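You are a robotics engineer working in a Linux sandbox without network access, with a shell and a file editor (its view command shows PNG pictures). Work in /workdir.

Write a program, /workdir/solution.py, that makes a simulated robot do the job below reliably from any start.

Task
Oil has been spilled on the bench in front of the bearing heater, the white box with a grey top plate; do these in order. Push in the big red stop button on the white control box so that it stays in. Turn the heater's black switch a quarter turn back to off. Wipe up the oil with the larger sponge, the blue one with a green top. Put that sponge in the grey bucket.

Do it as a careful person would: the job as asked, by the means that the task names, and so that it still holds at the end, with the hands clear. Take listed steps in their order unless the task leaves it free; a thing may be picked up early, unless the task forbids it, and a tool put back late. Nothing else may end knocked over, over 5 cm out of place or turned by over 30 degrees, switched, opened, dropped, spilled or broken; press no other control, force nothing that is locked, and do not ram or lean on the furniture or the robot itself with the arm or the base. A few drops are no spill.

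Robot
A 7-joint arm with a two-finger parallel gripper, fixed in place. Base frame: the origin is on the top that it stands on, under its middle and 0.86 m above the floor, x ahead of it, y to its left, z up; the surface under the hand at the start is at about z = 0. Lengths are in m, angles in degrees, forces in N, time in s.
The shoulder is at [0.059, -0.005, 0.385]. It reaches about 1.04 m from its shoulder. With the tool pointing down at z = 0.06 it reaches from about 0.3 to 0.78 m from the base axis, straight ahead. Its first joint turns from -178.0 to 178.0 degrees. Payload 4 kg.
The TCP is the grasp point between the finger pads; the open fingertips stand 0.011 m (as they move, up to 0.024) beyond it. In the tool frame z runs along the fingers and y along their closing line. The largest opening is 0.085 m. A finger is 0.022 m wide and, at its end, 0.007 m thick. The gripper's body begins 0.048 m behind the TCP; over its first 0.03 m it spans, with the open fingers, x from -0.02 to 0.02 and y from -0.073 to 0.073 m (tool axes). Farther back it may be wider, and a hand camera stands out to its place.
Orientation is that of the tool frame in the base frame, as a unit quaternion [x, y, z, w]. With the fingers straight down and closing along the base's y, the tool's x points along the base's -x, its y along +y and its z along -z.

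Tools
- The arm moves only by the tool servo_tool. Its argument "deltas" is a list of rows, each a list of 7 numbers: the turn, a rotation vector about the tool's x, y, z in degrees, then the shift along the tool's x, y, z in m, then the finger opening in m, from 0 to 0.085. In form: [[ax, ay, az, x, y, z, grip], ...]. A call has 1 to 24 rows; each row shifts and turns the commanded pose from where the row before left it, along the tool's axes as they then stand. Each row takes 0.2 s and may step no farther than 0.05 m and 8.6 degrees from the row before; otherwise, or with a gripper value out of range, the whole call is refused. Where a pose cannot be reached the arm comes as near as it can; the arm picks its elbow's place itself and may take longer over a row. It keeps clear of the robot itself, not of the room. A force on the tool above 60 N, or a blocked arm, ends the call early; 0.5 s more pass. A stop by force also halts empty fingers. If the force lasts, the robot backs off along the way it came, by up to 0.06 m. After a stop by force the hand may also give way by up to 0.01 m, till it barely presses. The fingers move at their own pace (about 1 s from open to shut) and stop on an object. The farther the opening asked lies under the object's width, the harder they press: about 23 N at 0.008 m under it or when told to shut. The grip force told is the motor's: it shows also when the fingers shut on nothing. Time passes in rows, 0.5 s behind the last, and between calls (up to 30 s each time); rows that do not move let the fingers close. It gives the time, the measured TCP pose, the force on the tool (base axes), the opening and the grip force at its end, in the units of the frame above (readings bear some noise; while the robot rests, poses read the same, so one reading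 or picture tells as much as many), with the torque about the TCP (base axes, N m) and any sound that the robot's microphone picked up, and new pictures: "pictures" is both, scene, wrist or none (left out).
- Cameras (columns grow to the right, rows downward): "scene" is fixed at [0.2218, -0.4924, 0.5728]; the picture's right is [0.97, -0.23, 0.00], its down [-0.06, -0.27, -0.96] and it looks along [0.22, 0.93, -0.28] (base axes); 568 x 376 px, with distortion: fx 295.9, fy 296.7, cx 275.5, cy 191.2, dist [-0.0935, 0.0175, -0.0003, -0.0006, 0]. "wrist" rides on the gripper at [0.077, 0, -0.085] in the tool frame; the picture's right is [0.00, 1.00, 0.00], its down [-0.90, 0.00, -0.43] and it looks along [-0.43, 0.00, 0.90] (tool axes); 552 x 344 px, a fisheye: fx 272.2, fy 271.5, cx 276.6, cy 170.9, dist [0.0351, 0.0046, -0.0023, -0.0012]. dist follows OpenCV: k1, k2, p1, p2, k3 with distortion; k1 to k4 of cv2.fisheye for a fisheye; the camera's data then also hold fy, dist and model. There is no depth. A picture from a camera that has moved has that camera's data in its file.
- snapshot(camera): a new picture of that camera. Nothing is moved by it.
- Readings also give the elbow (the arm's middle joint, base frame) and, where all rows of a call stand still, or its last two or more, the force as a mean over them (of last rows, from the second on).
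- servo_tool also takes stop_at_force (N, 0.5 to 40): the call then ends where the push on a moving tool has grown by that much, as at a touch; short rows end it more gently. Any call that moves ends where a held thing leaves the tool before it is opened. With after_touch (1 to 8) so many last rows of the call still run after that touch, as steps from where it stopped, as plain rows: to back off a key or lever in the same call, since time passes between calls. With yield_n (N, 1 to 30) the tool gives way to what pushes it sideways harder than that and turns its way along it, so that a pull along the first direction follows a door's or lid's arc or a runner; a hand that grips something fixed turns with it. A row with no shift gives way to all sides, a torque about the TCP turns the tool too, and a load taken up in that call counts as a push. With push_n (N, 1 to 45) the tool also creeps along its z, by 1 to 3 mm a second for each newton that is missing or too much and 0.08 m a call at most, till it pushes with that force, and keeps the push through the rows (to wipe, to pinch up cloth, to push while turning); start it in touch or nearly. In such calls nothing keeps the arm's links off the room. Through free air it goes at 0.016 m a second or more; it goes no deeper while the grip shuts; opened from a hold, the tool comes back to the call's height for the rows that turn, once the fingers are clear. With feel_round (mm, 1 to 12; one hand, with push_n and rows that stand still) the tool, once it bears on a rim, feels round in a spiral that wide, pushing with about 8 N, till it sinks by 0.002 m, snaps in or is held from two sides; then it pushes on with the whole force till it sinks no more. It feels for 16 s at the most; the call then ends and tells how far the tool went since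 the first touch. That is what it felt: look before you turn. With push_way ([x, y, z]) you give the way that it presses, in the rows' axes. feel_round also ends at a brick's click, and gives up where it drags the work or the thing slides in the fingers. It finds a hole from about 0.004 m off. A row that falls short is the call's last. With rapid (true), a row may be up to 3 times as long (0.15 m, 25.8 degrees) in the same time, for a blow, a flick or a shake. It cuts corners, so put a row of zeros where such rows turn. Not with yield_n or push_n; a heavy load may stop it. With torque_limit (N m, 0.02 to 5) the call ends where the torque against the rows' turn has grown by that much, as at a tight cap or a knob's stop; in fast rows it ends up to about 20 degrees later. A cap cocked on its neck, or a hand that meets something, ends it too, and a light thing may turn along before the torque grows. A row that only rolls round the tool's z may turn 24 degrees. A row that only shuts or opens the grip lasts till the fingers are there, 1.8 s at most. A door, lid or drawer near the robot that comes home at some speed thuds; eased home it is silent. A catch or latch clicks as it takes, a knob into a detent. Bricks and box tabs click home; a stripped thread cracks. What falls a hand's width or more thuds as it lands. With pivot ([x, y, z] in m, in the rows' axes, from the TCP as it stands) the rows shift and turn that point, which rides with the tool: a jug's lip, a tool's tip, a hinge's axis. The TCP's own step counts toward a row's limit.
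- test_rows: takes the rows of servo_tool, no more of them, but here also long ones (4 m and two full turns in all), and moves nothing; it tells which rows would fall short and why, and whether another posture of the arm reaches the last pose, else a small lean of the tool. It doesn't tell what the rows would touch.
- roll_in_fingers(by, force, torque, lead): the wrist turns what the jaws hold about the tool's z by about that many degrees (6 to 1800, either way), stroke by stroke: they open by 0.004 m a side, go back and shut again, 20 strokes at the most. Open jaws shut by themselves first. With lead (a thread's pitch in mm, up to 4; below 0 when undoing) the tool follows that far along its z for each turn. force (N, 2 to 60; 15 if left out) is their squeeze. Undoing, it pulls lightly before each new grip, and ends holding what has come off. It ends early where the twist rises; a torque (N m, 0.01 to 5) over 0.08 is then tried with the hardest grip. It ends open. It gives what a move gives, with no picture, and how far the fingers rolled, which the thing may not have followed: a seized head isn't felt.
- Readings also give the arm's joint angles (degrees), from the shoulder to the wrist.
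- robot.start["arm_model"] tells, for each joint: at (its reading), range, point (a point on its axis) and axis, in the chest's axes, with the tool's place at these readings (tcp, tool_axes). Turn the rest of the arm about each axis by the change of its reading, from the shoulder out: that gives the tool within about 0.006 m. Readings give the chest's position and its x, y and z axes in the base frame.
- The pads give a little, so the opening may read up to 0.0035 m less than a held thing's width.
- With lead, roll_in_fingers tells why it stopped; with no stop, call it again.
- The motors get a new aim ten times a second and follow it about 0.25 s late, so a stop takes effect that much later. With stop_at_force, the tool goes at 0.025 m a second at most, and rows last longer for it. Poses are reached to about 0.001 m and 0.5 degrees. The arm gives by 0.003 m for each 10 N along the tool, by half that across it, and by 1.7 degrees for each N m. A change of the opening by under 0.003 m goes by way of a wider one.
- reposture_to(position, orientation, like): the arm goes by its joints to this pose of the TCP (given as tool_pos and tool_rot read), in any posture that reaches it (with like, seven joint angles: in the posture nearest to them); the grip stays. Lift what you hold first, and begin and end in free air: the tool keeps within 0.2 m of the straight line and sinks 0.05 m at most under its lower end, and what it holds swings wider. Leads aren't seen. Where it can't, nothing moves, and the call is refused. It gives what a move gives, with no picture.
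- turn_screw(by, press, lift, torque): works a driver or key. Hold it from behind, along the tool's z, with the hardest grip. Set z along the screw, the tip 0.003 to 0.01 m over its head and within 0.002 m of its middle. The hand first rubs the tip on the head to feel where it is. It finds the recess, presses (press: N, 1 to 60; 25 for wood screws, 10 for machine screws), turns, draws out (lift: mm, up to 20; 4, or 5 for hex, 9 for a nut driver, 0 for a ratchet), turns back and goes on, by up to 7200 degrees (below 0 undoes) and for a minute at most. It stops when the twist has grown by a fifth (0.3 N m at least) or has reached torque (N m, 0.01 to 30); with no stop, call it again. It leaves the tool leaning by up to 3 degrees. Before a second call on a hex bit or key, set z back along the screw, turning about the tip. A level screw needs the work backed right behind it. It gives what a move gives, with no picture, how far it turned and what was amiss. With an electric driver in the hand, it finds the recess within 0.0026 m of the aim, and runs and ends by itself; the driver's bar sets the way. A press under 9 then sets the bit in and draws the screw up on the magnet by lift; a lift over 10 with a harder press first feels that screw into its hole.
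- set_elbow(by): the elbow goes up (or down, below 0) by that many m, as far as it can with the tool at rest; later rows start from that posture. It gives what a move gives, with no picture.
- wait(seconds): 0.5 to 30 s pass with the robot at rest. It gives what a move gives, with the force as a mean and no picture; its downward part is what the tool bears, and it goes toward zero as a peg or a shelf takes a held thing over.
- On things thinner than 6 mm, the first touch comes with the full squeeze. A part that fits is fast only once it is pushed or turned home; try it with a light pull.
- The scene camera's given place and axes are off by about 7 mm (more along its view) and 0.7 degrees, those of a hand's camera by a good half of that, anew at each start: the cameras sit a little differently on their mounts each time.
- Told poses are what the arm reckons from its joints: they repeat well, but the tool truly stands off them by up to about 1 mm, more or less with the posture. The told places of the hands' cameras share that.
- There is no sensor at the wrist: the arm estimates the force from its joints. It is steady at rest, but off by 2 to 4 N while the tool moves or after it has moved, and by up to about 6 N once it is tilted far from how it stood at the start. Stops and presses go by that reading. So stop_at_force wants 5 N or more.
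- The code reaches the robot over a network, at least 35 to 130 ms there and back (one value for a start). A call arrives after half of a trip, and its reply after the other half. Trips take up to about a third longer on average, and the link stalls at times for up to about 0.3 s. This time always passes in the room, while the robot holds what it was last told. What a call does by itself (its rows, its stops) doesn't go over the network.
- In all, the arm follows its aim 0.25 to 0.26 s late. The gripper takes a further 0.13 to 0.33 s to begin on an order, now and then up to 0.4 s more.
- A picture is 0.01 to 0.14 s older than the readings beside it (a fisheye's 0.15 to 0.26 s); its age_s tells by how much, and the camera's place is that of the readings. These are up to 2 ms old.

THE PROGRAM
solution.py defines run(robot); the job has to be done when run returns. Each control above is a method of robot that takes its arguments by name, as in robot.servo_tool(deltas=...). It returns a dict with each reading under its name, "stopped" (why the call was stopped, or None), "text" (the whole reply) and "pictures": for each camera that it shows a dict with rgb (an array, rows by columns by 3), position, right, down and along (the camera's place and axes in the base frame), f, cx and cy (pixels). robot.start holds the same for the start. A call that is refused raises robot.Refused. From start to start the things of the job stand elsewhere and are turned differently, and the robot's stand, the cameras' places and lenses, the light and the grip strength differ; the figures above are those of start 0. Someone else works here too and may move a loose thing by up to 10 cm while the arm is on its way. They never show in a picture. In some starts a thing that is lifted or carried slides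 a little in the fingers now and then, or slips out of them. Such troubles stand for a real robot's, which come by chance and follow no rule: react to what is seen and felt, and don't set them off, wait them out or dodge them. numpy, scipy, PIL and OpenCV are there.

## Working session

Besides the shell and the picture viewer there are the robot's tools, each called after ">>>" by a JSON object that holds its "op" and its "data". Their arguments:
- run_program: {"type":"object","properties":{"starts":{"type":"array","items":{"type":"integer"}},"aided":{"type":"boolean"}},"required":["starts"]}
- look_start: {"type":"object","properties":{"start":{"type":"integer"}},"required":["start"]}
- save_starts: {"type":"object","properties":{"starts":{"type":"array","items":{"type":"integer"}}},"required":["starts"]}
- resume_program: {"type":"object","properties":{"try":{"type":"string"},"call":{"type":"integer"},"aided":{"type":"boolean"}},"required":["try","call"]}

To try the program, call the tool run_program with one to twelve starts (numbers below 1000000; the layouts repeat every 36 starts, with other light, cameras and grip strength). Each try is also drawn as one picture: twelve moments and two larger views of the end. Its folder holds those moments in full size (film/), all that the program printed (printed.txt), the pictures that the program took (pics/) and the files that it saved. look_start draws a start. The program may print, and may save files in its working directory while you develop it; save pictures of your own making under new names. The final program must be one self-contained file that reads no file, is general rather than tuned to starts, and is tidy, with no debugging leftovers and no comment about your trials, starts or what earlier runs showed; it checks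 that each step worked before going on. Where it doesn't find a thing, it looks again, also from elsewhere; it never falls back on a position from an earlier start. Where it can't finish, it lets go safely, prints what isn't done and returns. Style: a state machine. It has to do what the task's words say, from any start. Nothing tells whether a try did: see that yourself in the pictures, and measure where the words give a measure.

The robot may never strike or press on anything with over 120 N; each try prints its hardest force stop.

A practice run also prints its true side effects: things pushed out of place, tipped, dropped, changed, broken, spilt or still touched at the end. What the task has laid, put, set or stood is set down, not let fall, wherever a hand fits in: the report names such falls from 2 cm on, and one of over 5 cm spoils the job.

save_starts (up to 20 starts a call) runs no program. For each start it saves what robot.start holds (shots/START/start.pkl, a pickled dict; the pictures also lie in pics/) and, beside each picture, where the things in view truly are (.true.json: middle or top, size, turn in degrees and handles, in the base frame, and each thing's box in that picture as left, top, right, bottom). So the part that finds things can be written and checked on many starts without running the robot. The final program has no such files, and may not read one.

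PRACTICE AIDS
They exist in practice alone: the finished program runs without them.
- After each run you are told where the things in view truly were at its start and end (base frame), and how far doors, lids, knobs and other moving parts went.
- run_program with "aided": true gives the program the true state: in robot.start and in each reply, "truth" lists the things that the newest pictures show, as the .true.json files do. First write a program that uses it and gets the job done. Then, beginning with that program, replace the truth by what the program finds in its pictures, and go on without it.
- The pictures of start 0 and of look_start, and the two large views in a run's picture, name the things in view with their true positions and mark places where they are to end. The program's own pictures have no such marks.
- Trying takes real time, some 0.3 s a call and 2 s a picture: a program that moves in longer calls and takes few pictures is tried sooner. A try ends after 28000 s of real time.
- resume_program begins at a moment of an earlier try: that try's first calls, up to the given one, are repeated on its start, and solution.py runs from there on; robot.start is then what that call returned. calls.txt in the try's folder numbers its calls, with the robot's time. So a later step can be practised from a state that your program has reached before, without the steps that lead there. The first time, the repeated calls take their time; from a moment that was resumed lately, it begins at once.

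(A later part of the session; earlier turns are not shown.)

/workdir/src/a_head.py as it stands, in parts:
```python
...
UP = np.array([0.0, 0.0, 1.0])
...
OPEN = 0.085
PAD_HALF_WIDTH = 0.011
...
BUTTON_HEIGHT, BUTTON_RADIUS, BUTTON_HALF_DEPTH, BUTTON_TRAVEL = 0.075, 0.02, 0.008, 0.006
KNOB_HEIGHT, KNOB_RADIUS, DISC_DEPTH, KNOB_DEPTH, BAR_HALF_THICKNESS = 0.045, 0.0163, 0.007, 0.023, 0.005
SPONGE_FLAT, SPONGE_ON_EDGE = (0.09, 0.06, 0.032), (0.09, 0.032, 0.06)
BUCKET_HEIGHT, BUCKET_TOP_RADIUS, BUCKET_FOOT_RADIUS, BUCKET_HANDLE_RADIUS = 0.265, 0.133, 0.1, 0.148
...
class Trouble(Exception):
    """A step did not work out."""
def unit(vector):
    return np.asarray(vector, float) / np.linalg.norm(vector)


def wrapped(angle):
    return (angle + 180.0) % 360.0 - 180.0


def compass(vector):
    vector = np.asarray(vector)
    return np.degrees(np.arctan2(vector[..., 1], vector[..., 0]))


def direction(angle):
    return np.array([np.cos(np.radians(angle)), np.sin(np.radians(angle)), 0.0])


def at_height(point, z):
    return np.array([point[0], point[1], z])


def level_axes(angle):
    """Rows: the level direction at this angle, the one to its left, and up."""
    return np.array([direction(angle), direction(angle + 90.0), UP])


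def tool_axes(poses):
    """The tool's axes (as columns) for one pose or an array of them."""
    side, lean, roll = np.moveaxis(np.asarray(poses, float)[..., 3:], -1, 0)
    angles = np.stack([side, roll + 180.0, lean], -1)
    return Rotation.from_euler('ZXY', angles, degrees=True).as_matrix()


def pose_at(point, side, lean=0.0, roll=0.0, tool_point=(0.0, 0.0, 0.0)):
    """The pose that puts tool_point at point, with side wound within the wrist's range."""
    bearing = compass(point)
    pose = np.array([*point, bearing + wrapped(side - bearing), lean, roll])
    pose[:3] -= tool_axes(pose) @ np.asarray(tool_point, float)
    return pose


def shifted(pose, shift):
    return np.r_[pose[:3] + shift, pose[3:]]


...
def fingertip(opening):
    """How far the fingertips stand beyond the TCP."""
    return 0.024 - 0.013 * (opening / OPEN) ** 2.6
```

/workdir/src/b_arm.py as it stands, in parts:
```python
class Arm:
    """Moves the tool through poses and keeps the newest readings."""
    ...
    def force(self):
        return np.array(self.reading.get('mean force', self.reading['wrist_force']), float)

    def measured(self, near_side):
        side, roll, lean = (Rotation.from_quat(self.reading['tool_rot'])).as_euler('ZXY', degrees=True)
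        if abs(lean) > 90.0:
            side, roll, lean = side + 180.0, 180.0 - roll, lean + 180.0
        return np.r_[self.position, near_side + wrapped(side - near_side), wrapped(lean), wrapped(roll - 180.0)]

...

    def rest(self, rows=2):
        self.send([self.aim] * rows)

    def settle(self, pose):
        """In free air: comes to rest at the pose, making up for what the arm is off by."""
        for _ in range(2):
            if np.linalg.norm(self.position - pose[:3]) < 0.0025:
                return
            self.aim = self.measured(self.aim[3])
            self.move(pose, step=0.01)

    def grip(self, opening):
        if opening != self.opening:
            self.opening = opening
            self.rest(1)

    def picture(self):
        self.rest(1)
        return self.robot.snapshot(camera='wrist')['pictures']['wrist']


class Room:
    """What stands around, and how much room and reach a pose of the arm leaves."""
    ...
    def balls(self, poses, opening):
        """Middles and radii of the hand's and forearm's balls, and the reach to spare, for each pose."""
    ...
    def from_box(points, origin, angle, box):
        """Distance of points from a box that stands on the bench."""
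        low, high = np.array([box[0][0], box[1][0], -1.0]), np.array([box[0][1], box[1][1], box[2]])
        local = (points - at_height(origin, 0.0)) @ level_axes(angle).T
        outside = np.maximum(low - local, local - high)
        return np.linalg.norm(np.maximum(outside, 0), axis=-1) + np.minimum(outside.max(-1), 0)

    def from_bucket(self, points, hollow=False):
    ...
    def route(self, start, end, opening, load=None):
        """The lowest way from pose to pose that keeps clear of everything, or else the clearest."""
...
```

```bash
cd /workdir; cat > src/d_job.py <<'E'
class Job:
    """The state machine. Each state does one step, checks it and names the next state."""

    VISITS = {'survey': 1, 'press_button': 4, 'find_switch': 5, 'turn_switch': 9, 'pick_sponge': 12,
              'park_sponge': 6, 'wipe': 8, 'check_bench': 10, 'put_in_bucket': 8, 'check_bucket': 4}

    def __init__(self, robot):
        self.robot = robot
        self.arm = Arm(robot)
        self.room = Room(robot.start)
        self.camera = HandCamera()
        self.visits = dict.fromkeys(self.VISITS, 0)
        self.to_do = ['push in the stop button', 'turn the heater off', 'wipe up the oil', 'put the sponge in the bucket']
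        self.overviews = []
        self.pointer = None
        self.sponge = None
        self.oil = None
        self.hold = None

    def run(self):
        state = 'survey'
        while state != 'finished':
            self.visits[state] += 1
            if self.visits[state] > self.VISITS[state]:
                return self.give_up(f'too many attempts at {state}')
            try:
                state = getattr(self, state)()
            except SpongeLost:
                print('The sponge has left the fingers.')
                self.hold = None
                self.arm.grip(OPEN)
                state = 'pick_sponge'
            except (Trouble, self.robot.Refused) as trouble:
                print(f'{state}: {trouble}')
                self.back_off()
        print('The job is done.')

    def back_off(self):
        self.arm.move(shifted(self.arm.aim, 0.03 * UP), step=0.01, stop_at_force=10)

    def give_up(self, reason):
        try:
            if self.hold:
                self.set_down(self.parking_pose())
            self.arm.grip(OPEN)
            self.back_off()
        except (Trouble, SpongeLost, self.robot.Refused) as trouble:
            print(f'While letting go: {trouble!r}')
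        print(f'Stopped, {reason}. Not done: {"; ".join(self.to_do)}.')

    # Moving and looking

    def look(self):
        return View(self.arm.picture(), self.camera, self.arm.opening)

    def move(self, *poses, **options):
        """Like Arm.move, but tells when the sponge is lost on the way."""
        arrived = self.arm.move(*poses, **options)
        if self.hold and self.hold.gone(self.arm.reading):
            raise SpongeLost
        return arrived

    def travel(self, pose):
        load = self.hold.balls if self.hold else None
        if not self.move(*self.room.route(self.arm.aim, pose, self.arm.opening, load)):
            raise Trouble(self.arm.reading['stopped'] or 'a pose was out of reach')
        self.arm.settle(pose)

    def look_down_on(self, point, distance):
        """A view of a point from the pose with the most room, the point being clear of the fingers."""
        tilt = (0.3 if self.hold else 0.1) * distance
        spot = np.array([0.077, 0.0, -0.085]) + distance * unit([-0.43 * distance + tilt * 1.4, 0.0, 0.9 * distance])
        poses = np.array([pose_at(point, side, lean, tool_point=spot)
                          for side in range(0, 360, 15) for lean in (-25, -12, 0, 15)])
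        margins = self.room.margins(poses, self.arm.opening, load=self.hold.balls if self.hold else None)
        effort = np.abs(poses[:, 3:] - self.arm.aim[3:]).sum(1)
        self.travel(poses[np.argmax(np.minimum(margins, 0.03) - 5e-5 * effort)])
        return self.look()

    def lookouts(self):
        """Poses high over the bench, from straight ahead outward to both sides."""
        for bearing, out, z in ((35, 0.47, 0.48), (5, 0.55, 0.38), (20, 0.5, 0.44), (-20, 0.5, 0.44),
                                (60, 0.45, 0.48), (-45, 0.45, 0.48)):
            yield pose_at(at_height(out * direction(bearing), z), bearing + 130.0)

    # States

    def survey(self):
        """Finds the button, the switch and the bucket, and as far as they show the sponge and the oil."""
        room, pictures = self.room, []
        for pose in self.lookouts():
            if pictures:
                self.arm.move(pose)
            else:
                self.arm.take_posture(pose)
            pictures.append(self.arm.picture())
            if len(pictures) < 2:
                continue
            self.camera.calibrate(pictures, self.robot.start)
            views = [View(picture, self.camera, OPEN) for picture in pictures]
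            controls, room.bucket = find_controls(views), find_bucket(views)
            if controls and room.bucket is not None:
                room.inward, room.button, room.knob = controls
                self.overviews = views
                self.sponge = find_sponge(views)
                self.oil = find_oil(views, room, self.sponge)
                return 'press_button'
        raise Trouble('the stop button, the switch or the bucket was not found')

    def press_button(self):
        arm, room = self.arm, self.room
        inward, side = direction(room.inward), room.inward + 180.0
        watch = pose_at(room.button - 0.055 * inward + 0.075 * UP, side, -30.0)
        arm.grip(OPEN)
        self.travel(watch)
        before = fit_button(self.look(), room.button, room.inward)
        if before is None:
            raise Trouble('the stop button does not show')
        if self.visits['press_button'] == 1:
            room.button = before
        corner = (-PAD_HALF_WIDTH, 0.0, fingertip(0.0))
        touch = pose_at(before - BUTTON_HALF_DEPTH * inward, side, -35.0, tool_point=corner)
        ready = shifted(touch, -0.015 * inward)
        arm.grip(0.0)
        arm.move(shifted(ready, 0.02 * (UP - inward)), ready, step=0.015)
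        arm.heard = ''
        arm.move(shifted(touch, 0.025 * inward), step=0.004, stop_at_force=min(10 + 8 * self.visits['press_button'], 40))
        arm.move(ready, watch, step=0.015)
        arm.grip(OPEN)
        arm.settle(watch)
        after = fit_button(self.look(), room.button, room.inward)
        sunk = 0.0 if after is None else (after - room.button) @ inward
        print(f'The stop button stands {1000 * sunk:.1f} mm deeper; heard: {arm.heard or "nothing"}.')
        if sunk < (0.4 if 'click' in arm.heard else 0.7) * BUTTON_TRAVEL:
            return 'press_button'
        self.to_do.pop(0)
        return 'find_switch'

    def knob_pose(self, turn, lean, out=0.0):
        """The fingers around the knob's bar, the hand turned clockwise about the knob's axis by turn."""
        corner = (-PAD_HALF_WIDTH, 0.0, fingertip(0.01))
        axes = level_axes(self.room.inward)
        point = self.room.knob - (DISC_DEPTH + 0.003 + out) * axes[0] - 0.003 * pointer_direction(turn, axes)
        return pose_at(point, self.room.inward + 180.0, lean, -turn, corner)

    def stroke_shape(self):
        """The widest turn, and the lean for it, with which the arm stays clear of the bucket."""
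        shapes = list(itertools.product((36.0, 26.0, 18.0), (-30.0, -24.0, -18.0)))
        margins = [self.room.margins([self.knob_pose(turn, lean, out) for turn in np.linspace(0, widest, 5)
                                      for out in (0.0, 0.025)], 0.05, controls=False).min()
                   for widest, lean in shapes]
        return shapes[int(np.argmax(np.minimum(margins, 0.02)))]

    def find_switch(self):
        """Measures the knob from close by, and has the sponge moved if it lies in the way."""
        room = self.room
        inward = direction(room.inward)
        self.arm.grip(OPEN)
        _, lean = self.stroke_shape()
        views = []
        for out, z, tilt in ((0.06, 0.13, -8.0), (0.04, 0.06, lean)):
            self.travel(pose_at(room.knob - out * inward + z * UP, room.inward + 180.0, tilt))
            views.append(self.look())
        found = fit_knob(views, room.knob, room.inward)
        if found is None:
            raise Trouble('the switch does not show')
        room.knob, self.pointer = found
        self.sponge = find_sponge(views) or self.sponge
        widest, lean = self.stroke_shape()
        if self.sponge and self.visits['park_sponge'] < 2:
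            poses = [self.knob_pose(turn, lean, out) for turn in (0.0, widest) for out in (0.0, 0.025)]
            middles, radii, _ = room.balls(poses, 0.05)
            if (self.sponge.distance(middles) - radii).min() < 0.002:
                return 'pick_sponge'
        return 'turn_switch'

    def turn_switch(self):
        """One stroke: grips the knob, turns it anticlockwise, lets go and reads its pointer."""
        arm, room = self.arm, self.room
        widest, lean = self.stroke_shape()
        start = float(np.clip(self.pointer, 0.0, widest))
        arm.grip(0.05)
        arm.move(self.knob_pose(start, lean, 0.025), step=0.015)
        arm.settle(self.knob_pose(start, lean, 0.025))
        if not arm.move(self.knob_pose(start, lean), step=0.006, stop_at_force=9):
            arm.move(self.knob_pose(start, lean, 0.025), step=0.015)
            return 'find_switch'
        arm.grip(0.0)
        gripped = arm.reading['grip_width'] > BAR_HALF_THICKNESS
        if gripped:
            turns = np.linspace(start, -1.5, int(start / 3) + 2)[1:]
            arm.move(*[self.knob_pose(turn, lean) for turn in turns], torque_limit=1.5)
        arm.grip(0.05)
        arm.move(shifted(arm.aim, -0.025 * direction(room.inward)), step=0.01)
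        arm.move(shifted(self.knob_pose(0.0, lean, 0.03), 0.025 * UP), step=0.015)
        self.pointer = read_pointer(self.look(), room.knob, room.inward)
        print(f'The switch points to {self.pointer} degrees.')
        if not gripped or self.pointer is None:
            return 'find_switch'
        if abs(self.pointer) > 5.0:
            return 'turn_switch'
        self.to_do.pop(0)
        return 'pick_sponge'

    # The sponge

    def search_sponge(self):
        """Looks where the sponge was last seen, then all over the bench."""
        if self.sponge:
            found = find_sponge([self.look_down_on(self.sponge.middle, 0.3)])
            if found:
                return found
        for pose in self.lookouts():
            self.travel(pose)
            found = find_sponge([self.look()])
            if found:
                return found
        raise Trouble('the sponge was not found')

    def pick_sponge(self):
        arm, room = self.arm, self.room
        arm.grip(OPEN)
        self.sponge = self.search_sponge()
        wiping = self.to_do[0] == 'wipe up the oil'
        if wiping:
            self.survey_spill()
        grasp = plan_grasp(room, self.sponge, self.oil if wiping else None)
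        arm.grip(grasp.opening)
        for height in (0.09, 0.04, 0.0):
            if height == 0.09:
                self.travel(shifted(grasp.pose(self.sponge), height * UP))
            elif not arm.move(shifted(grasp.pose(self.sponge), height * UP), step=0.01, stop_at_force=7):
                raise Trouble('the fingers met something beside the sponge')
            seen = find_sponge([self.look()], self.sponge) if height else self.sponge
            if seen is None or not seen.is_near(self.sponge):
                print('The sponge is no longer where it was.')
                self.sponge = seen or self.sponge
                return 'pick_sponge'
            self.sponge = seen
            if height:
                arm.move(shifted(grasp.pose(seen), height * UP), step=0.01)
        arm.grip(self.sponge.size[1] * 0.63)
        hold = Hold(arm.aim, arm.opening, self.sponge, self.look())
        if hold.gone(arm.reading) or not hold.shows:
            arm.grip(grasp.opening)
            raise Trouble('the fingers closed on nothing')
        self.hold = hold
        self.move(shifted(arm.aim, 0.03 * UP), step=0.01)
        if self.to_do[0] == 'turn the heater off' or not grasp.final:
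            return 'park_sponge'
        return 'wipe' if wiping else 'put_in_bucket'

    def survey_spill(self):
        """Looks afresh at the bucket and, if it has not shown yet, at the oil."""
        room = self.room
        if self.oil is None:
            for along in (0.06, -0.06, 0.18):
                spot = at_height(room.knob, 0.0) + [-0.12, along, 0.0] @ level_axes(room.inward)
                self.oil = find_oil([self.look_down_on(spot, 0.33)], room, self.sponge)
                if self.oil is not None:
                    return
            raise Trouble('the oil was not found')

    def parking_pose(self):
        spot = find_free_spot(self.overviews, self.room, self.oil)
        poses = np.array([self.hold.pose(spot, side) for side in range(0, 360, 15)])
        margins = self.room.margins(poses, OPEN, load=self.hold.balls)
        return poses[np.argmax(np.minimum(margins, 0.03) - 5e-5 * np.abs(poses[:, 3] - self.arm.aim[3]))]

    def set_down(self, pose):
        self.travel(shifted(pose, 0.05 * UP))
        self.move(shifted(pose, 0.002 * UP), step=0.005, stop_at_force=6)
        self.sponge = self.hold.sponge_at(self.arm.aim)
        self.hold = None
        self.arm.grip(OPEN)
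        self.arm.move(shifted(self.arm.aim, 0.06 * UP), step=0.015)

    def park_sponge(self):
        """Sets the sponge down on a free spot, out of the way and easy to grip."""
        self.set_down(self.parking_pose())
        return 'find_switch' if self.to_do[0] == 'turn the heater off' else 'pick_sponge'

    def wipe(self):
        arm = self.arm
        way, _ = plan_wipe(self.room, self.hold, self.oil)
        self.travel(shifted(way[0], 0.04 * UP))
        if not self.hold.is_firm(self.look()):
            print('The sponge has slid in the fingers.')
            return 'park_sponge'
        arm.rest(3)
        free, lower = arm.force[2], 0.0
        self.move(way[0], step=0.006)
        for _ in range(4):
            arm.rest(3)
            push = arm.force[2] - free
            if 4.0 < push < 11.0:
                break
            lower = min(lower + (0.002 if push <= 4.0 else -0.003), 0.006)
            self.move(shifted(way[0], -lower * UP))
        way = [shifted(pose, -lower * UP) for pose in way]
        self.move(*way[1:], *way[-2::-1], step=0.012)
        self.move(shifted(arm.aim, 0.04 * UP), step=0.01)
        return 'check_bench'

    def check_bench(self):
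        left = find_oil([self.look_down_on(self.oil.mean(0), 0.3)], self.room, None, self.oil)
        if left is not None:
            print('Some oil is left.')
            self.oil = left
            return 'wipe'
        self.to_do.pop(0)
        return 'put_in_bucket'

    def put_in_bucket(self):
        arm, room = self.arm, self.room
        if not self.hold.is_firm(self.look()):
            print('The sponge has slid in the fingers.')
            return 'park_sponge'
        bottom = plan_drop(room, self.hold)
        over = shifted(bottom, (BUCKET_HEIGHT + 0.055) * UP)
        self.travel(over)
        bucket = find_bucket([self.look()], room.bucket)
        if bucket is None:
            raise Trouble('the bucket does not show')
        moved = np.linalg.norm(bucket - room.bucket)
        room.bucket = bucket
        if moved > 0.015:
            return 'put_in_bucket'
        bottom = plan_drop(room, self.hold)
        self.move(shifted(bottom, (BUCKET_HEIGHT + 0.055) * UP))
        self.move(shifted(bottom, 0.06 * UP), step=0.02)
        self.move(shifted(bottom, -0.002 * UP), step=0.005, stop_at_force=5)
        self.hold = None
        arm.grip(0.078)
        arm.move(shifted(arm.aim, 0.04 * UP), step=0.01)
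        arm.move(over, step=0.02)
        return 'check_bucket'

    def check_bucket(self):
        self.arm.grip(OPEN)
        self.sponge = find_sponge([self.look()])
        if self.sponge is None or np.linalg.norm((self.sponge.middle - self.room.bucket)[:2]) > BUCKET_FOOT_RADIUS:
            return 'pick_sponge'
        self.to_do.pop(0)
        return 'finished'


def run(robot):
    Job(robot).run()
E
cat > src/c_plan.py <<'E'
class SpongeLost(Exception):
    """The sponge is no longer between the fingers."""


class Sponge:
    """The sponge as it lies: its middle, the direction of its length, and length, width and height."""

    def __init__(self, middle, angle, size):
        self.middle, self.angle, self.size = at_height(middle, size[2] / 2), angle, size

    def distance(self, points):
        length, width, height = self.size
        return Room.from_box(points, self.middle, self.angle,
                             ((-length / 2, length / 2), (-width / 2, width / 2), height))

    def is_near(self, other):
        return (self.size == other.size and np.linalg.norm(self.middle - other.middle) < 0.015
                and abs(wrapped(2 * (self.angle - other.angle))) < 30.0)


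class Grasp:
    """A way to take the sponge across its width. It is final if the sponge needn't be gripped anew."""

    def __init__(self, side, lean, roll, slide, opening):
        self.side, self.lean, self.roll, self.slide, self.opening = side, lean, roll, slide, opening
        self.final = True

    def pose(self, sponge):
        side = self.side + wrapped(2 * (sponge.angle - self.side)) / 2
        point = sponge.middle + self.slide * direction(side)
        return pose_at(point, side, self.lean, self.roll, (0.0, 0.0, 0.014))


class Hold:
    """The sponge in the hand: where it sits there and how it looked when it was gripped."""

    def __init__(self, pose, opening, sponge, view=None):
        axes = tool_axes(pose)
        self.tilt, self.opening, self.size = pose[4:], opening, sponge.size
        self.middle = (sponge.middle - pose[:3]) @ axes
        length, width, height = sponge.size
        corners = np.array(list(itertools.product((0.016 - length / 2, length / 2 - 0.016),
                                                  (0.016 - width / 2, width / 2 - 0.016), (0.0,))))
        self.balls = np.c_[self.middle + corners @ level_axes(pose[3]) @ axes, [0.02] * 4]
        self.shape = None if view is None else held_shape(view)
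        self.shows = view is not None and self.shape.mean() > 0.1

    def pose(self, point, side):
        """The pose in which the sponge lies flat on the bench at this point."""
        return pose_at(at_height(point, self.size[2] / 2), side, *self.tilt, self.middle)

    def sponge_at(self, pose):
        return Sponge(pose[:3] + tool_axes(pose) @ self.middle, pose[3], self.size)

    def gone(self, reading):
        return reading['grasp_force'] < 1.0 and reading['grip_width'] < self.opening + 0.001

    def is_firm(self, view):
        shape = held_shape(view)
        return (shape & self.shape).sum() > 0.6 * (shape | self.shape).sum()


def plan_wipe(room, hold, oil):
    """Lanes along the sponge's length over all the oil, in the direction that leaves most room."""
    plans = []
    for side in range(0, 360, 10):
        axes = level_axes(side)
        along, across, _ = (oil @ axes.T).T
        inset = min(0.012, np.ptp(across) / 2)
        count = int(np.ceil((np.ptp(across) - 2 * inset) / (0.42 * hold.size[1]))) + 1
        way = []
        for index, lane in enumerate(np.linspace(across.min() + inset, across.max() - inset, count)):
            under = along[np.abs(across - lane) <= np.abs(across - lane).min() + 0.02]
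            middle, half = (under.min() + under.max()) / 2, max(np.ptp(under) / 2, 0.025)
            ends = [np.array([middle + sign * half, lane, 0.0]) @ axes for sign in (-1, 1)]
            way += [hold.pose(end, side) for end in (ends[::-1] if index % 2 else ends)]
        margin = room.margins(way, hold.opening, load=hold.balls).min()
        plans.append((way, margin if np.ptp(np.array(way)[:, 3]) < 1.0 else -np.inf))
    return max(plans, key=lambda plan: plan[1])


def plan_grasp(room, sponge, oil):
    """The grasp with enough room at the sponge and, if there is oil to wipe, at the oil too."""
    opening, squeezed = sponge.size[1] + 0.018, sponge.size[1] * 0.63
    options = []
    for lean in (15.0, 8.0, 22.0, 0.0, -12.0):
        model = Hold(Grasp(sponge.angle, lean, 0.0, 0.0, opening).pose(sponge), squeezed, sponge)
        at_oil = 1.0 if oil is None else plan_wipe(room, model, oil)[1]
        for flip, roll, slide in itertools.product((0.0, 180.0), (0.0, -9.0, 9.0), (0.0, -0.012, 0.012)):
            grasp = Grasp(sponge.angle + flip, lean, roll, slide, opening)
            at_sponge = room.margins([shifted(grasp.pose(sponge), z * UP) for z in (0, 0.02, 0.05, 0.09)], opening).min()
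            awkward = 0.0005 * abs(roll) + 0.25 * abs(slide) + 0.0001 * abs(lean - 12.0)
            options.append((grasp, at_sponge, at_oil, awkward))
    best_at_oil = max(option[2] for option in options)
    finals = [option for option in options
              if option[1] > 0.006 and option[2] >= min(0.012, best_at_oil - 0.003) and option[0].roll == 0.0]
    if finals:
        return max(finals, key=lambda option: min(option[1], 0.02) + min(option[2], 0.02) - option[3])[0]
    grasp = max(options, key=lambda option: min(option[1], 0.015) - option[3])[0]
    grasp.final = oil is None
    return grasp


def plan_drop(room, hold):
    """The pose that sets the sponge on the bucket's floor with the most room between hand and wall."""
    poses = np.array([shifted(hold.pose(room.bucket, side), offset * direction(side))
                      for side in range(0, 360, 10) for offset in np.arange(-0.02, 0.021, 0.005)])
    middles, radii, spare = room.balls(poses, 0.078)
    inside = (room.from_bucket(middles, hollow=True) - radii).min(1)
    above = room.margins(poses + np.r_[0, 0, BUCKET_HEIGHT + 0.055, 0, 0, 0], hold.opening)
    return poses[np.argmax(inside + np.minimum(np.minimum(spare, above) - 0.02, 0.0))]


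E
python3 - <<'E'
s=open('/workdir/src/b_arm.py').read()
s=s.replace('''    def rest(self, rows=2):''','''    def take_posture(self, pose):
        """Goes to the pose with the elbow straight above the shoulder's line to it."""
        bearing = float(compass(pose))
        self.reading = self.robot.reposture_to(position=pose[:3].tolist(),
                                               orientation=Rotation.from_matrix(tool_axes(pose)).as_quat().tolist(),
                                               like=[bearing, 20.0, 0.0, 70.0, 0.0, 90.0, float(pose[3]) - bearing])
        self.aim = self.measured(pose[3]) if self.reading['stopped'] else pose

    def rest(self, rows=2):''')
open('/workdir/src/b_arm.py','w').write(s)
E
cat > src/stub.py <<'E'
class HandCamera:
    def calibrate(self,*a): pass
class View:
    def __init__(s,p,c,o): pass
def pointer_direction(turn, axes):
    return np.cos(np.radians(turn)) * axes[2] - np.sin(np.radians(turn)) * axes[1]
def find_controls(v):
    b=np.array(TR['cell stop button']['centre'])-0.004*direction(-45)
    return -45.0,b,np.array(TR['heater switch']['pivot'])
def find_bucket(v,near=None): return at_height(TR['bucket']['centre'],0)
def find_sponge(v,near=None):
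    t=TR['cleaning sponge']; c=np.array(t['corners']); e=max((c[1]-c[0])[:2],(c[2]-c[1])[:2],key=np.linalg.norm)
    return Sponge(t['centre'],compass(e),SPONGE_FLAT)
def find_oil(v,room,sp,near=None):
    if near is not None: return None
    a=np.linspace(0,6.28,60)[:,None]
    return at_height(room.knob,0)+np.vstack([np.c_[-0.131+0.047*r*np.cos(a),0.075+0.034*r*np.sin(a),0*a] for r in(1,.6,.2)])@level_axes(room.inward)
def fit_button(v,p,i): return find_controls(0)[1]
def fit_knob(v,p,i): return np.array(TR['heater switch']['pivot']),TR['heater switch']['now']
def read_pointer(v,p,i): return TR['heater switch']['now']
def held_shape(v): return np.ones((3,3),bool)
def find_free_spot(v,room,oil): return at_height(room.knob,0)+[-0.14,-0.14,0]@level_axes(room.inward)
E
cat > src/dev.py <<'E'


TR={}
import pickle,time
LOG=[]
class Spy:
    def __init__(s,r):
        s.r=r; s.start=r.start; s.Refused=r.Refused; s.last=r.start; s.note(r.start); s.f=open('log.txt','w'); s.job=None; s.k=0
    def note(s,o):
        for t in o.get('truth',[]):
            if t['name']=='bucket' and 'bucket' in TR and np.abs(np.array(t['centre'])-TR['bucket']['centre']).max()>0.003: print('  ** bucket moved',t['centre'])
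            TR[t['name']]=t
    def __getattr__(s,name):
        f=getattr(s.r,name)
        def g(**k):
            o=f(**k); s.note(o)
            if name=='snapshot':
                p=dict(o['pictures']['wrist']); p['png']=cv2.imencode('.png',p.pop('rgb'))[1].tobytes()
                LOG.append(dict(pic=p,state=s.state,truth=dict(TR),aim=s.job.arm.aim.copy(),opening=s.job.arm.opening,held=s.job.hold is not None,pos=s.last['tool_pos'],rot=s.last['tool_rot']))
                s.f.write('   snap %d sponge %s\n'%(len(LOG)-1,TR.get('cleaning sponge',{}).get('centre')))
            else:
                s.k+=1; s.last=o
                s.f.write('%d %s t=%s n=%s %s pos=%s F=%s M=%s w=%s gf=%s j=%s %s %s %s\n'%(s.k,s.state,o['time_s'],len(k.get('deltas',[])),{a:b for a,b in k.items() if a not in('deltas','pictures','position','orientation','like')} or '',o['tool_pos'],o.get('mean force',o['wrist_force']),o['moment'],o['grip_width'],o['grasp_force'],[round(x) for x in o['joint angles']],o['stopped'] or '',o.get('heard',''),[v for a,v in o.items() if a.startswith('out of')] or ''))
                if o['stopped'] and 'as much as was asked' not in o['stopped']: print('  ** stop',o['stopped'][:150])
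                if 'thud' in str(o.get('heard','')): print('  ** heard',o['heard'])
            s.f.flush()
            return o
        return g
def run(robot):
    spy=Spy(robot); job=Job(spy); spy.job=job; spy.state=''; seq=[]
    for name in Job.VISITS:
        def wrap(name=name,f=getattr(job,name)):
            spy.state=name; seq.append(name); return f()
        setattr(job,name,wrap)
    try: job.run()
    finally:
        st={k:v for k,v in robot.start.items() if k!='pictures'}
        pickle.dump((st,LOG),open('views.pkl','wb'))
        print(' '.join(seq))
E
cat src/a_head.py src/b_arm.py src/stub.py src/c_plan.py src/d_job.py src/dev.py > solution.py
cat > t8.py <<'E'
exec(open('solution.py').read())
import json
for i in range(36):
    st=pickle.load(open(f'shots/{i}/start.pkl','rb')); TR.clear()
    for c in('scene','wrist'):
        for x in json.load(open(f'shots/{i}/pics/000_{c}.true.json'))['things']: TR[x['name']]=x
    class R: start=st
    j=Job(R); room=j.room; room.inward,room.button,room.knob=find_controls(0); room.bucket=find_bucket(0); sp=find_sponge(0); oil=find_oil(0,room,0)
    t0=time.time(); g=plan_grasp(room,sp,oil); dt=time.time()-t0
    h=Hold(g.pose(sp),0.038,sp); way,m=plan_wipe(room,h,oil); d=plan_drop(room,h)
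    mid,rad,spare=room.balls(d,0.078); w,l=j.stroke_shape()
    km=room.margins([j.knob_pose(t,l,o) for t in np.linspace(0,w,5) for o in(0,.025)],0.05,False).min()
    mm,rr,_=room.balls([j.knob_pose(t,l,o) for t in(0,w) for o in(0,.025)],0.05)
    print(i,'grasp side %4.0f lean %3.0f roll %2.0f slide %6.3f final %d m %.3f'%(g.pose(sp)[3],g.lean,g.roll,g.slide,g.final,room.margins(g.pose(sp),g.opening)[0]),'wipe side %4.0f m %.3f n %d'%(way[0][3],m,len(way)),'drop side %4.0f %.3f'%(d[3],(room.from_bucket(mid,True)-rad).min()),'knob',w,l,'%.3f sp %.3f'%(km,(sp.distance(mm)-rr).min()),'%.1fs'%dt)
E
python3 t8.py
```

```text
0 grasp side    6 lean  15 roll  0 slide  0.000 final 1 m 0.036 wipe side   20 m 0.031 n 8 drop side   10 0.029 knob 36.0 -24.0 0.023 sp 0.042 0.4s
1 grasp side  -55 lean  15 roll  0 slide  0.000 final 1 m 0.050 wipe side   20 m 0.031 n 8 drop side   10 0.029 knob 36.0 -30.0 0.041 sp 0.031 0.4s
2 grasp side   -6 lean  15 roll  0 slide  0.000 final 1 m 0.092 wipe side   20 m 0.031 n 8 drop side  170 0.029 knob 36.0 -24.0 0.039 sp 0.080 0.4s
3 grasp side  -97 lean  15 roll  0 slide  0.000 final 1 m 0.047 wipe side   20 m 0.031 n 8 drop side  160 0.029 knob 36.0 -30.0 0.042 sp 0.083 0.4s
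4 grasp side   33 lean  15 roll  0 slide  0.000 final 1 m 0.077 wipe side   20 m 0.031 n 8 drop side  170 0.029 knob 36.0 -30.0 0.049 sp 0.040 0.4s
5 grasp side -118 lean  15 roll  0 slide  0.000 final 1 m 0.051 wipe side  -60 m 0.027 n 6 drop side   10 0.029 knob 36.0 -18.0 0.049 sp 0.072 0.4s
6 grasp side  147 lean  15 roll  0 slide  0.000 final 1 m 0.026 wipe side   20 m 0.031 n 8 drop side  -20 0.029 knob 36.0 -18.0 0.048 sp 0.048 0.4s
7 grasp side  141 lean  15 roll  0 slide  0.000 final 1 m 0.043 wipe side   20 m 0.031 n 8 drop side  110 0.029 knob 36.0 -24.0 0.042 sp 0.073 0.4s
8 grasp side   90 lean  15 roll  0 slide  0.000 final 1 m 0.065 wipe side   20 m 0.031 n 8 drop side   10 0.029 knob 36.0 -30.0 0.022 sp 0.037 0.4s
9 grasp side  -73 lean   8 roll  0 slide  0.000 final 1 m 0.066 wipe side  100 m 0.025 n 8 drop side   40 0.028 knob 36.0 -24.0 0.037 sp 0.028 0.4s
10 grasp side   53 lean  22 roll  0 slide -0.012 final 0 m -0.003 wipe side   40 m 0.014 n 8 drop side  -30 -0.004 knob 36.0 -24.0 0.042 sp 0.058 0.4s
11 grasp side   -7 lean  15 roll  0 slide  0.000 final 1 m 0.092 wipe side  -60 m 0.027 n 6 drop side  160 0.029 knob 36.0 -24.0 0.039 sp 0.085 0.4s
12 grasp side  143 lean  15 roll  0 slide  0.000 final 1 m 0.103 wipe side   60 m 0.018 n 8 drop side   10 0.029 knob 36.0 -24.0 0.035 sp 0.074 0.4s
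13 grasp side   66 lean  15 roll  0 slide  0.000 final 1 m 0.048 wipe side   20 m 0.031 n 8 drop side   10 0.029 knob 36.0 -30.0 0.028 sp 0.085 0.4s
14 grasp side  -97 lean  15 roll  0 slide  0.000 final 1 m 0.046 wipe side   20 m 0.031 n 8 drop side  -10 0.029 knob 36.0 -30.0 0.036 sp 0.050 0.5s
15 grasp side  127 lean  22 roll  0 slide  0.012 final 1 m 0.014 wipe side   70 m -0.003 n 8 drop side  -40 0.015 knob 36.0 -18.0 0.035 sp -0.005 0.5s
16 grasp side  159 lean  15 roll  0 slide  0.000 final 1 m 0.039 wipe side   20 m 0.031 n 8 drop side   90 0.029 knob 36.0 -24.0 0.041 sp 0.062 0.5s
17 grasp side  -63 lean  15 roll  0 slide  0.000 final 1 m 0.048 wipe side   20 m 0.031 n 8 drop side  -90 0.029 knob 36.0 -30.0 0.022 sp 0.018 0.6s
18 grasp side -124 lean  15 roll  0 slide  0.000 final 1 m 0.078 wipe side   20 m 0.031 n 8 drop side  170 0.029 knob 36.0 -24.0 0.033 sp 0.035 0.4s
19 grasp side   13 lean  15 roll  0 slide -0.012 final 1 m 0.025 wipe side   30 m 0.031 n 8 drop side   20 0.027 knob 36.0 -30.0 0.054 sp 0.079 0.4s
20 grasp side    1 lean  15 roll  0 slide  0.000 final 1 m 0.045 wipe side   30 m 0.028 n 8 drop side  -70 0.029 knob 36.0 -18.0 0.027 sp -0.004 0.4s
21 grasp side   58 lean  22 roll  0 slide -0.012 final 1 m 0.022 wipe side  -60 m 0.027 n 6 drop side  -80 -0.004 knob 36.0 -18.0 0.043 sp 0.065 0.6s
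22 grasp side   44 lean  15 roll  0 slide  0.000 final 1 m 0.041 wipe side   30 m 0.027 n 8 drop side  170 0.029 knob 36.0 -24.0 0.036 sp 0.002 0.5s
23 grasp side   24 lean   8 roll  0 slide -0.012 final 1 m 0.024 wipe side   30 m 0.029 n 8 drop side   60 0.030 knob 36.0 -24.0 0.041 sp -0.010 0.7s
24 grasp side  -48 lean  15 roll  0 slide  0.000 final 1 m 0.055 wipe side   20 m 0.031 n 8 drop side  170 0.029 knob 36.0 -30.0 0.050 sp 0.002 0.5s
25 grasp side  129 lean  15 roll  0 slide  0.000 final 1 m 0.056 wipe side   20 m 0.031 n 8 drop side   10 0.029 knob 36.0 -18.0 0.049 sp 0.025 0.5s
26 grasp side  181 lean   8 roll  0 slide  0.000 final 1 m 0.027 wipe side  110 m 0.027 n 6 drop side  130 0.028 knob 36.0 -24.0 0.047 sp 0.022 0.4s
27 grasp side  -75 lean  15 roll  0 slide  0.000 final 1 m 0.046 wipe side   20 m 0.031 n 8 drop side  170 0.029 knob 36.0 -30.0 0.024 sp 0.078 0.5s
28 grasp side -102 lean  15 roll  0 slide  0.000 final 1 m 0.029 wipe side  -60 m 0.027 n 6 drop side  170 0.029 knob 36.0 -18.0 0.048 sp 0.047 0.4s
29 grasp side    4 lean  15 roll  0 slide  0.000 final 1 m 0.047 wipe side   20 m 0.031 n 8 drop side   10 0.029 knob 36.0 -24.0 0.026 sp -0.010 0.3s
30 grasp side  168 lean  15 roll  0 slide  0.000 final 1 m 0.031 wipe side  -80 m 0.029 n 8 drop side  -20 0.029 knob 36.0 -24.0 0.047 sp 0.023 0.3s
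31 grasp side  -46 lean  15 roll  0 slide  0.000 final 1 m 0.026 wipe side   40 m 0.019 n 8 drop side   80 0.029 knob 36.0 -24.0 0.044 sp 0.057 0.4s
32 grasp side  -58 lean  22 roll  0 slide  0.000 final 1 m 0.021 wipe side   20 m 0.030 n 8 drop side   40 0.008 knob 36.0 -30.0 0.031 sp 0.066 0.4s
33 grasp side   -6 lean  22 roll  0 slide -0.012 final 1 m 0.007 wipe side   30 m 0.030 n 8 drop side  130 -0.004 knob 36.0 -24.0 0.052 sp 0.042 0.3s
34 grasp side   58 lean  15 roll  0 slide -0.012 final 1 m 0.021 wipe side  -60 m 0.027 n 6 drop side   50 0.027 knob 36.0 -24.0 0.028 sp 0.074 0.4s
35 grasp side  -93 lean  15 roll  0 slide  0.000 final 1 m 0.034 wipe side   60 m 0.018 n 8 drop side   10 0.029 knob 36.0 -24.0 0.030 sp 0.019 0.4s
```

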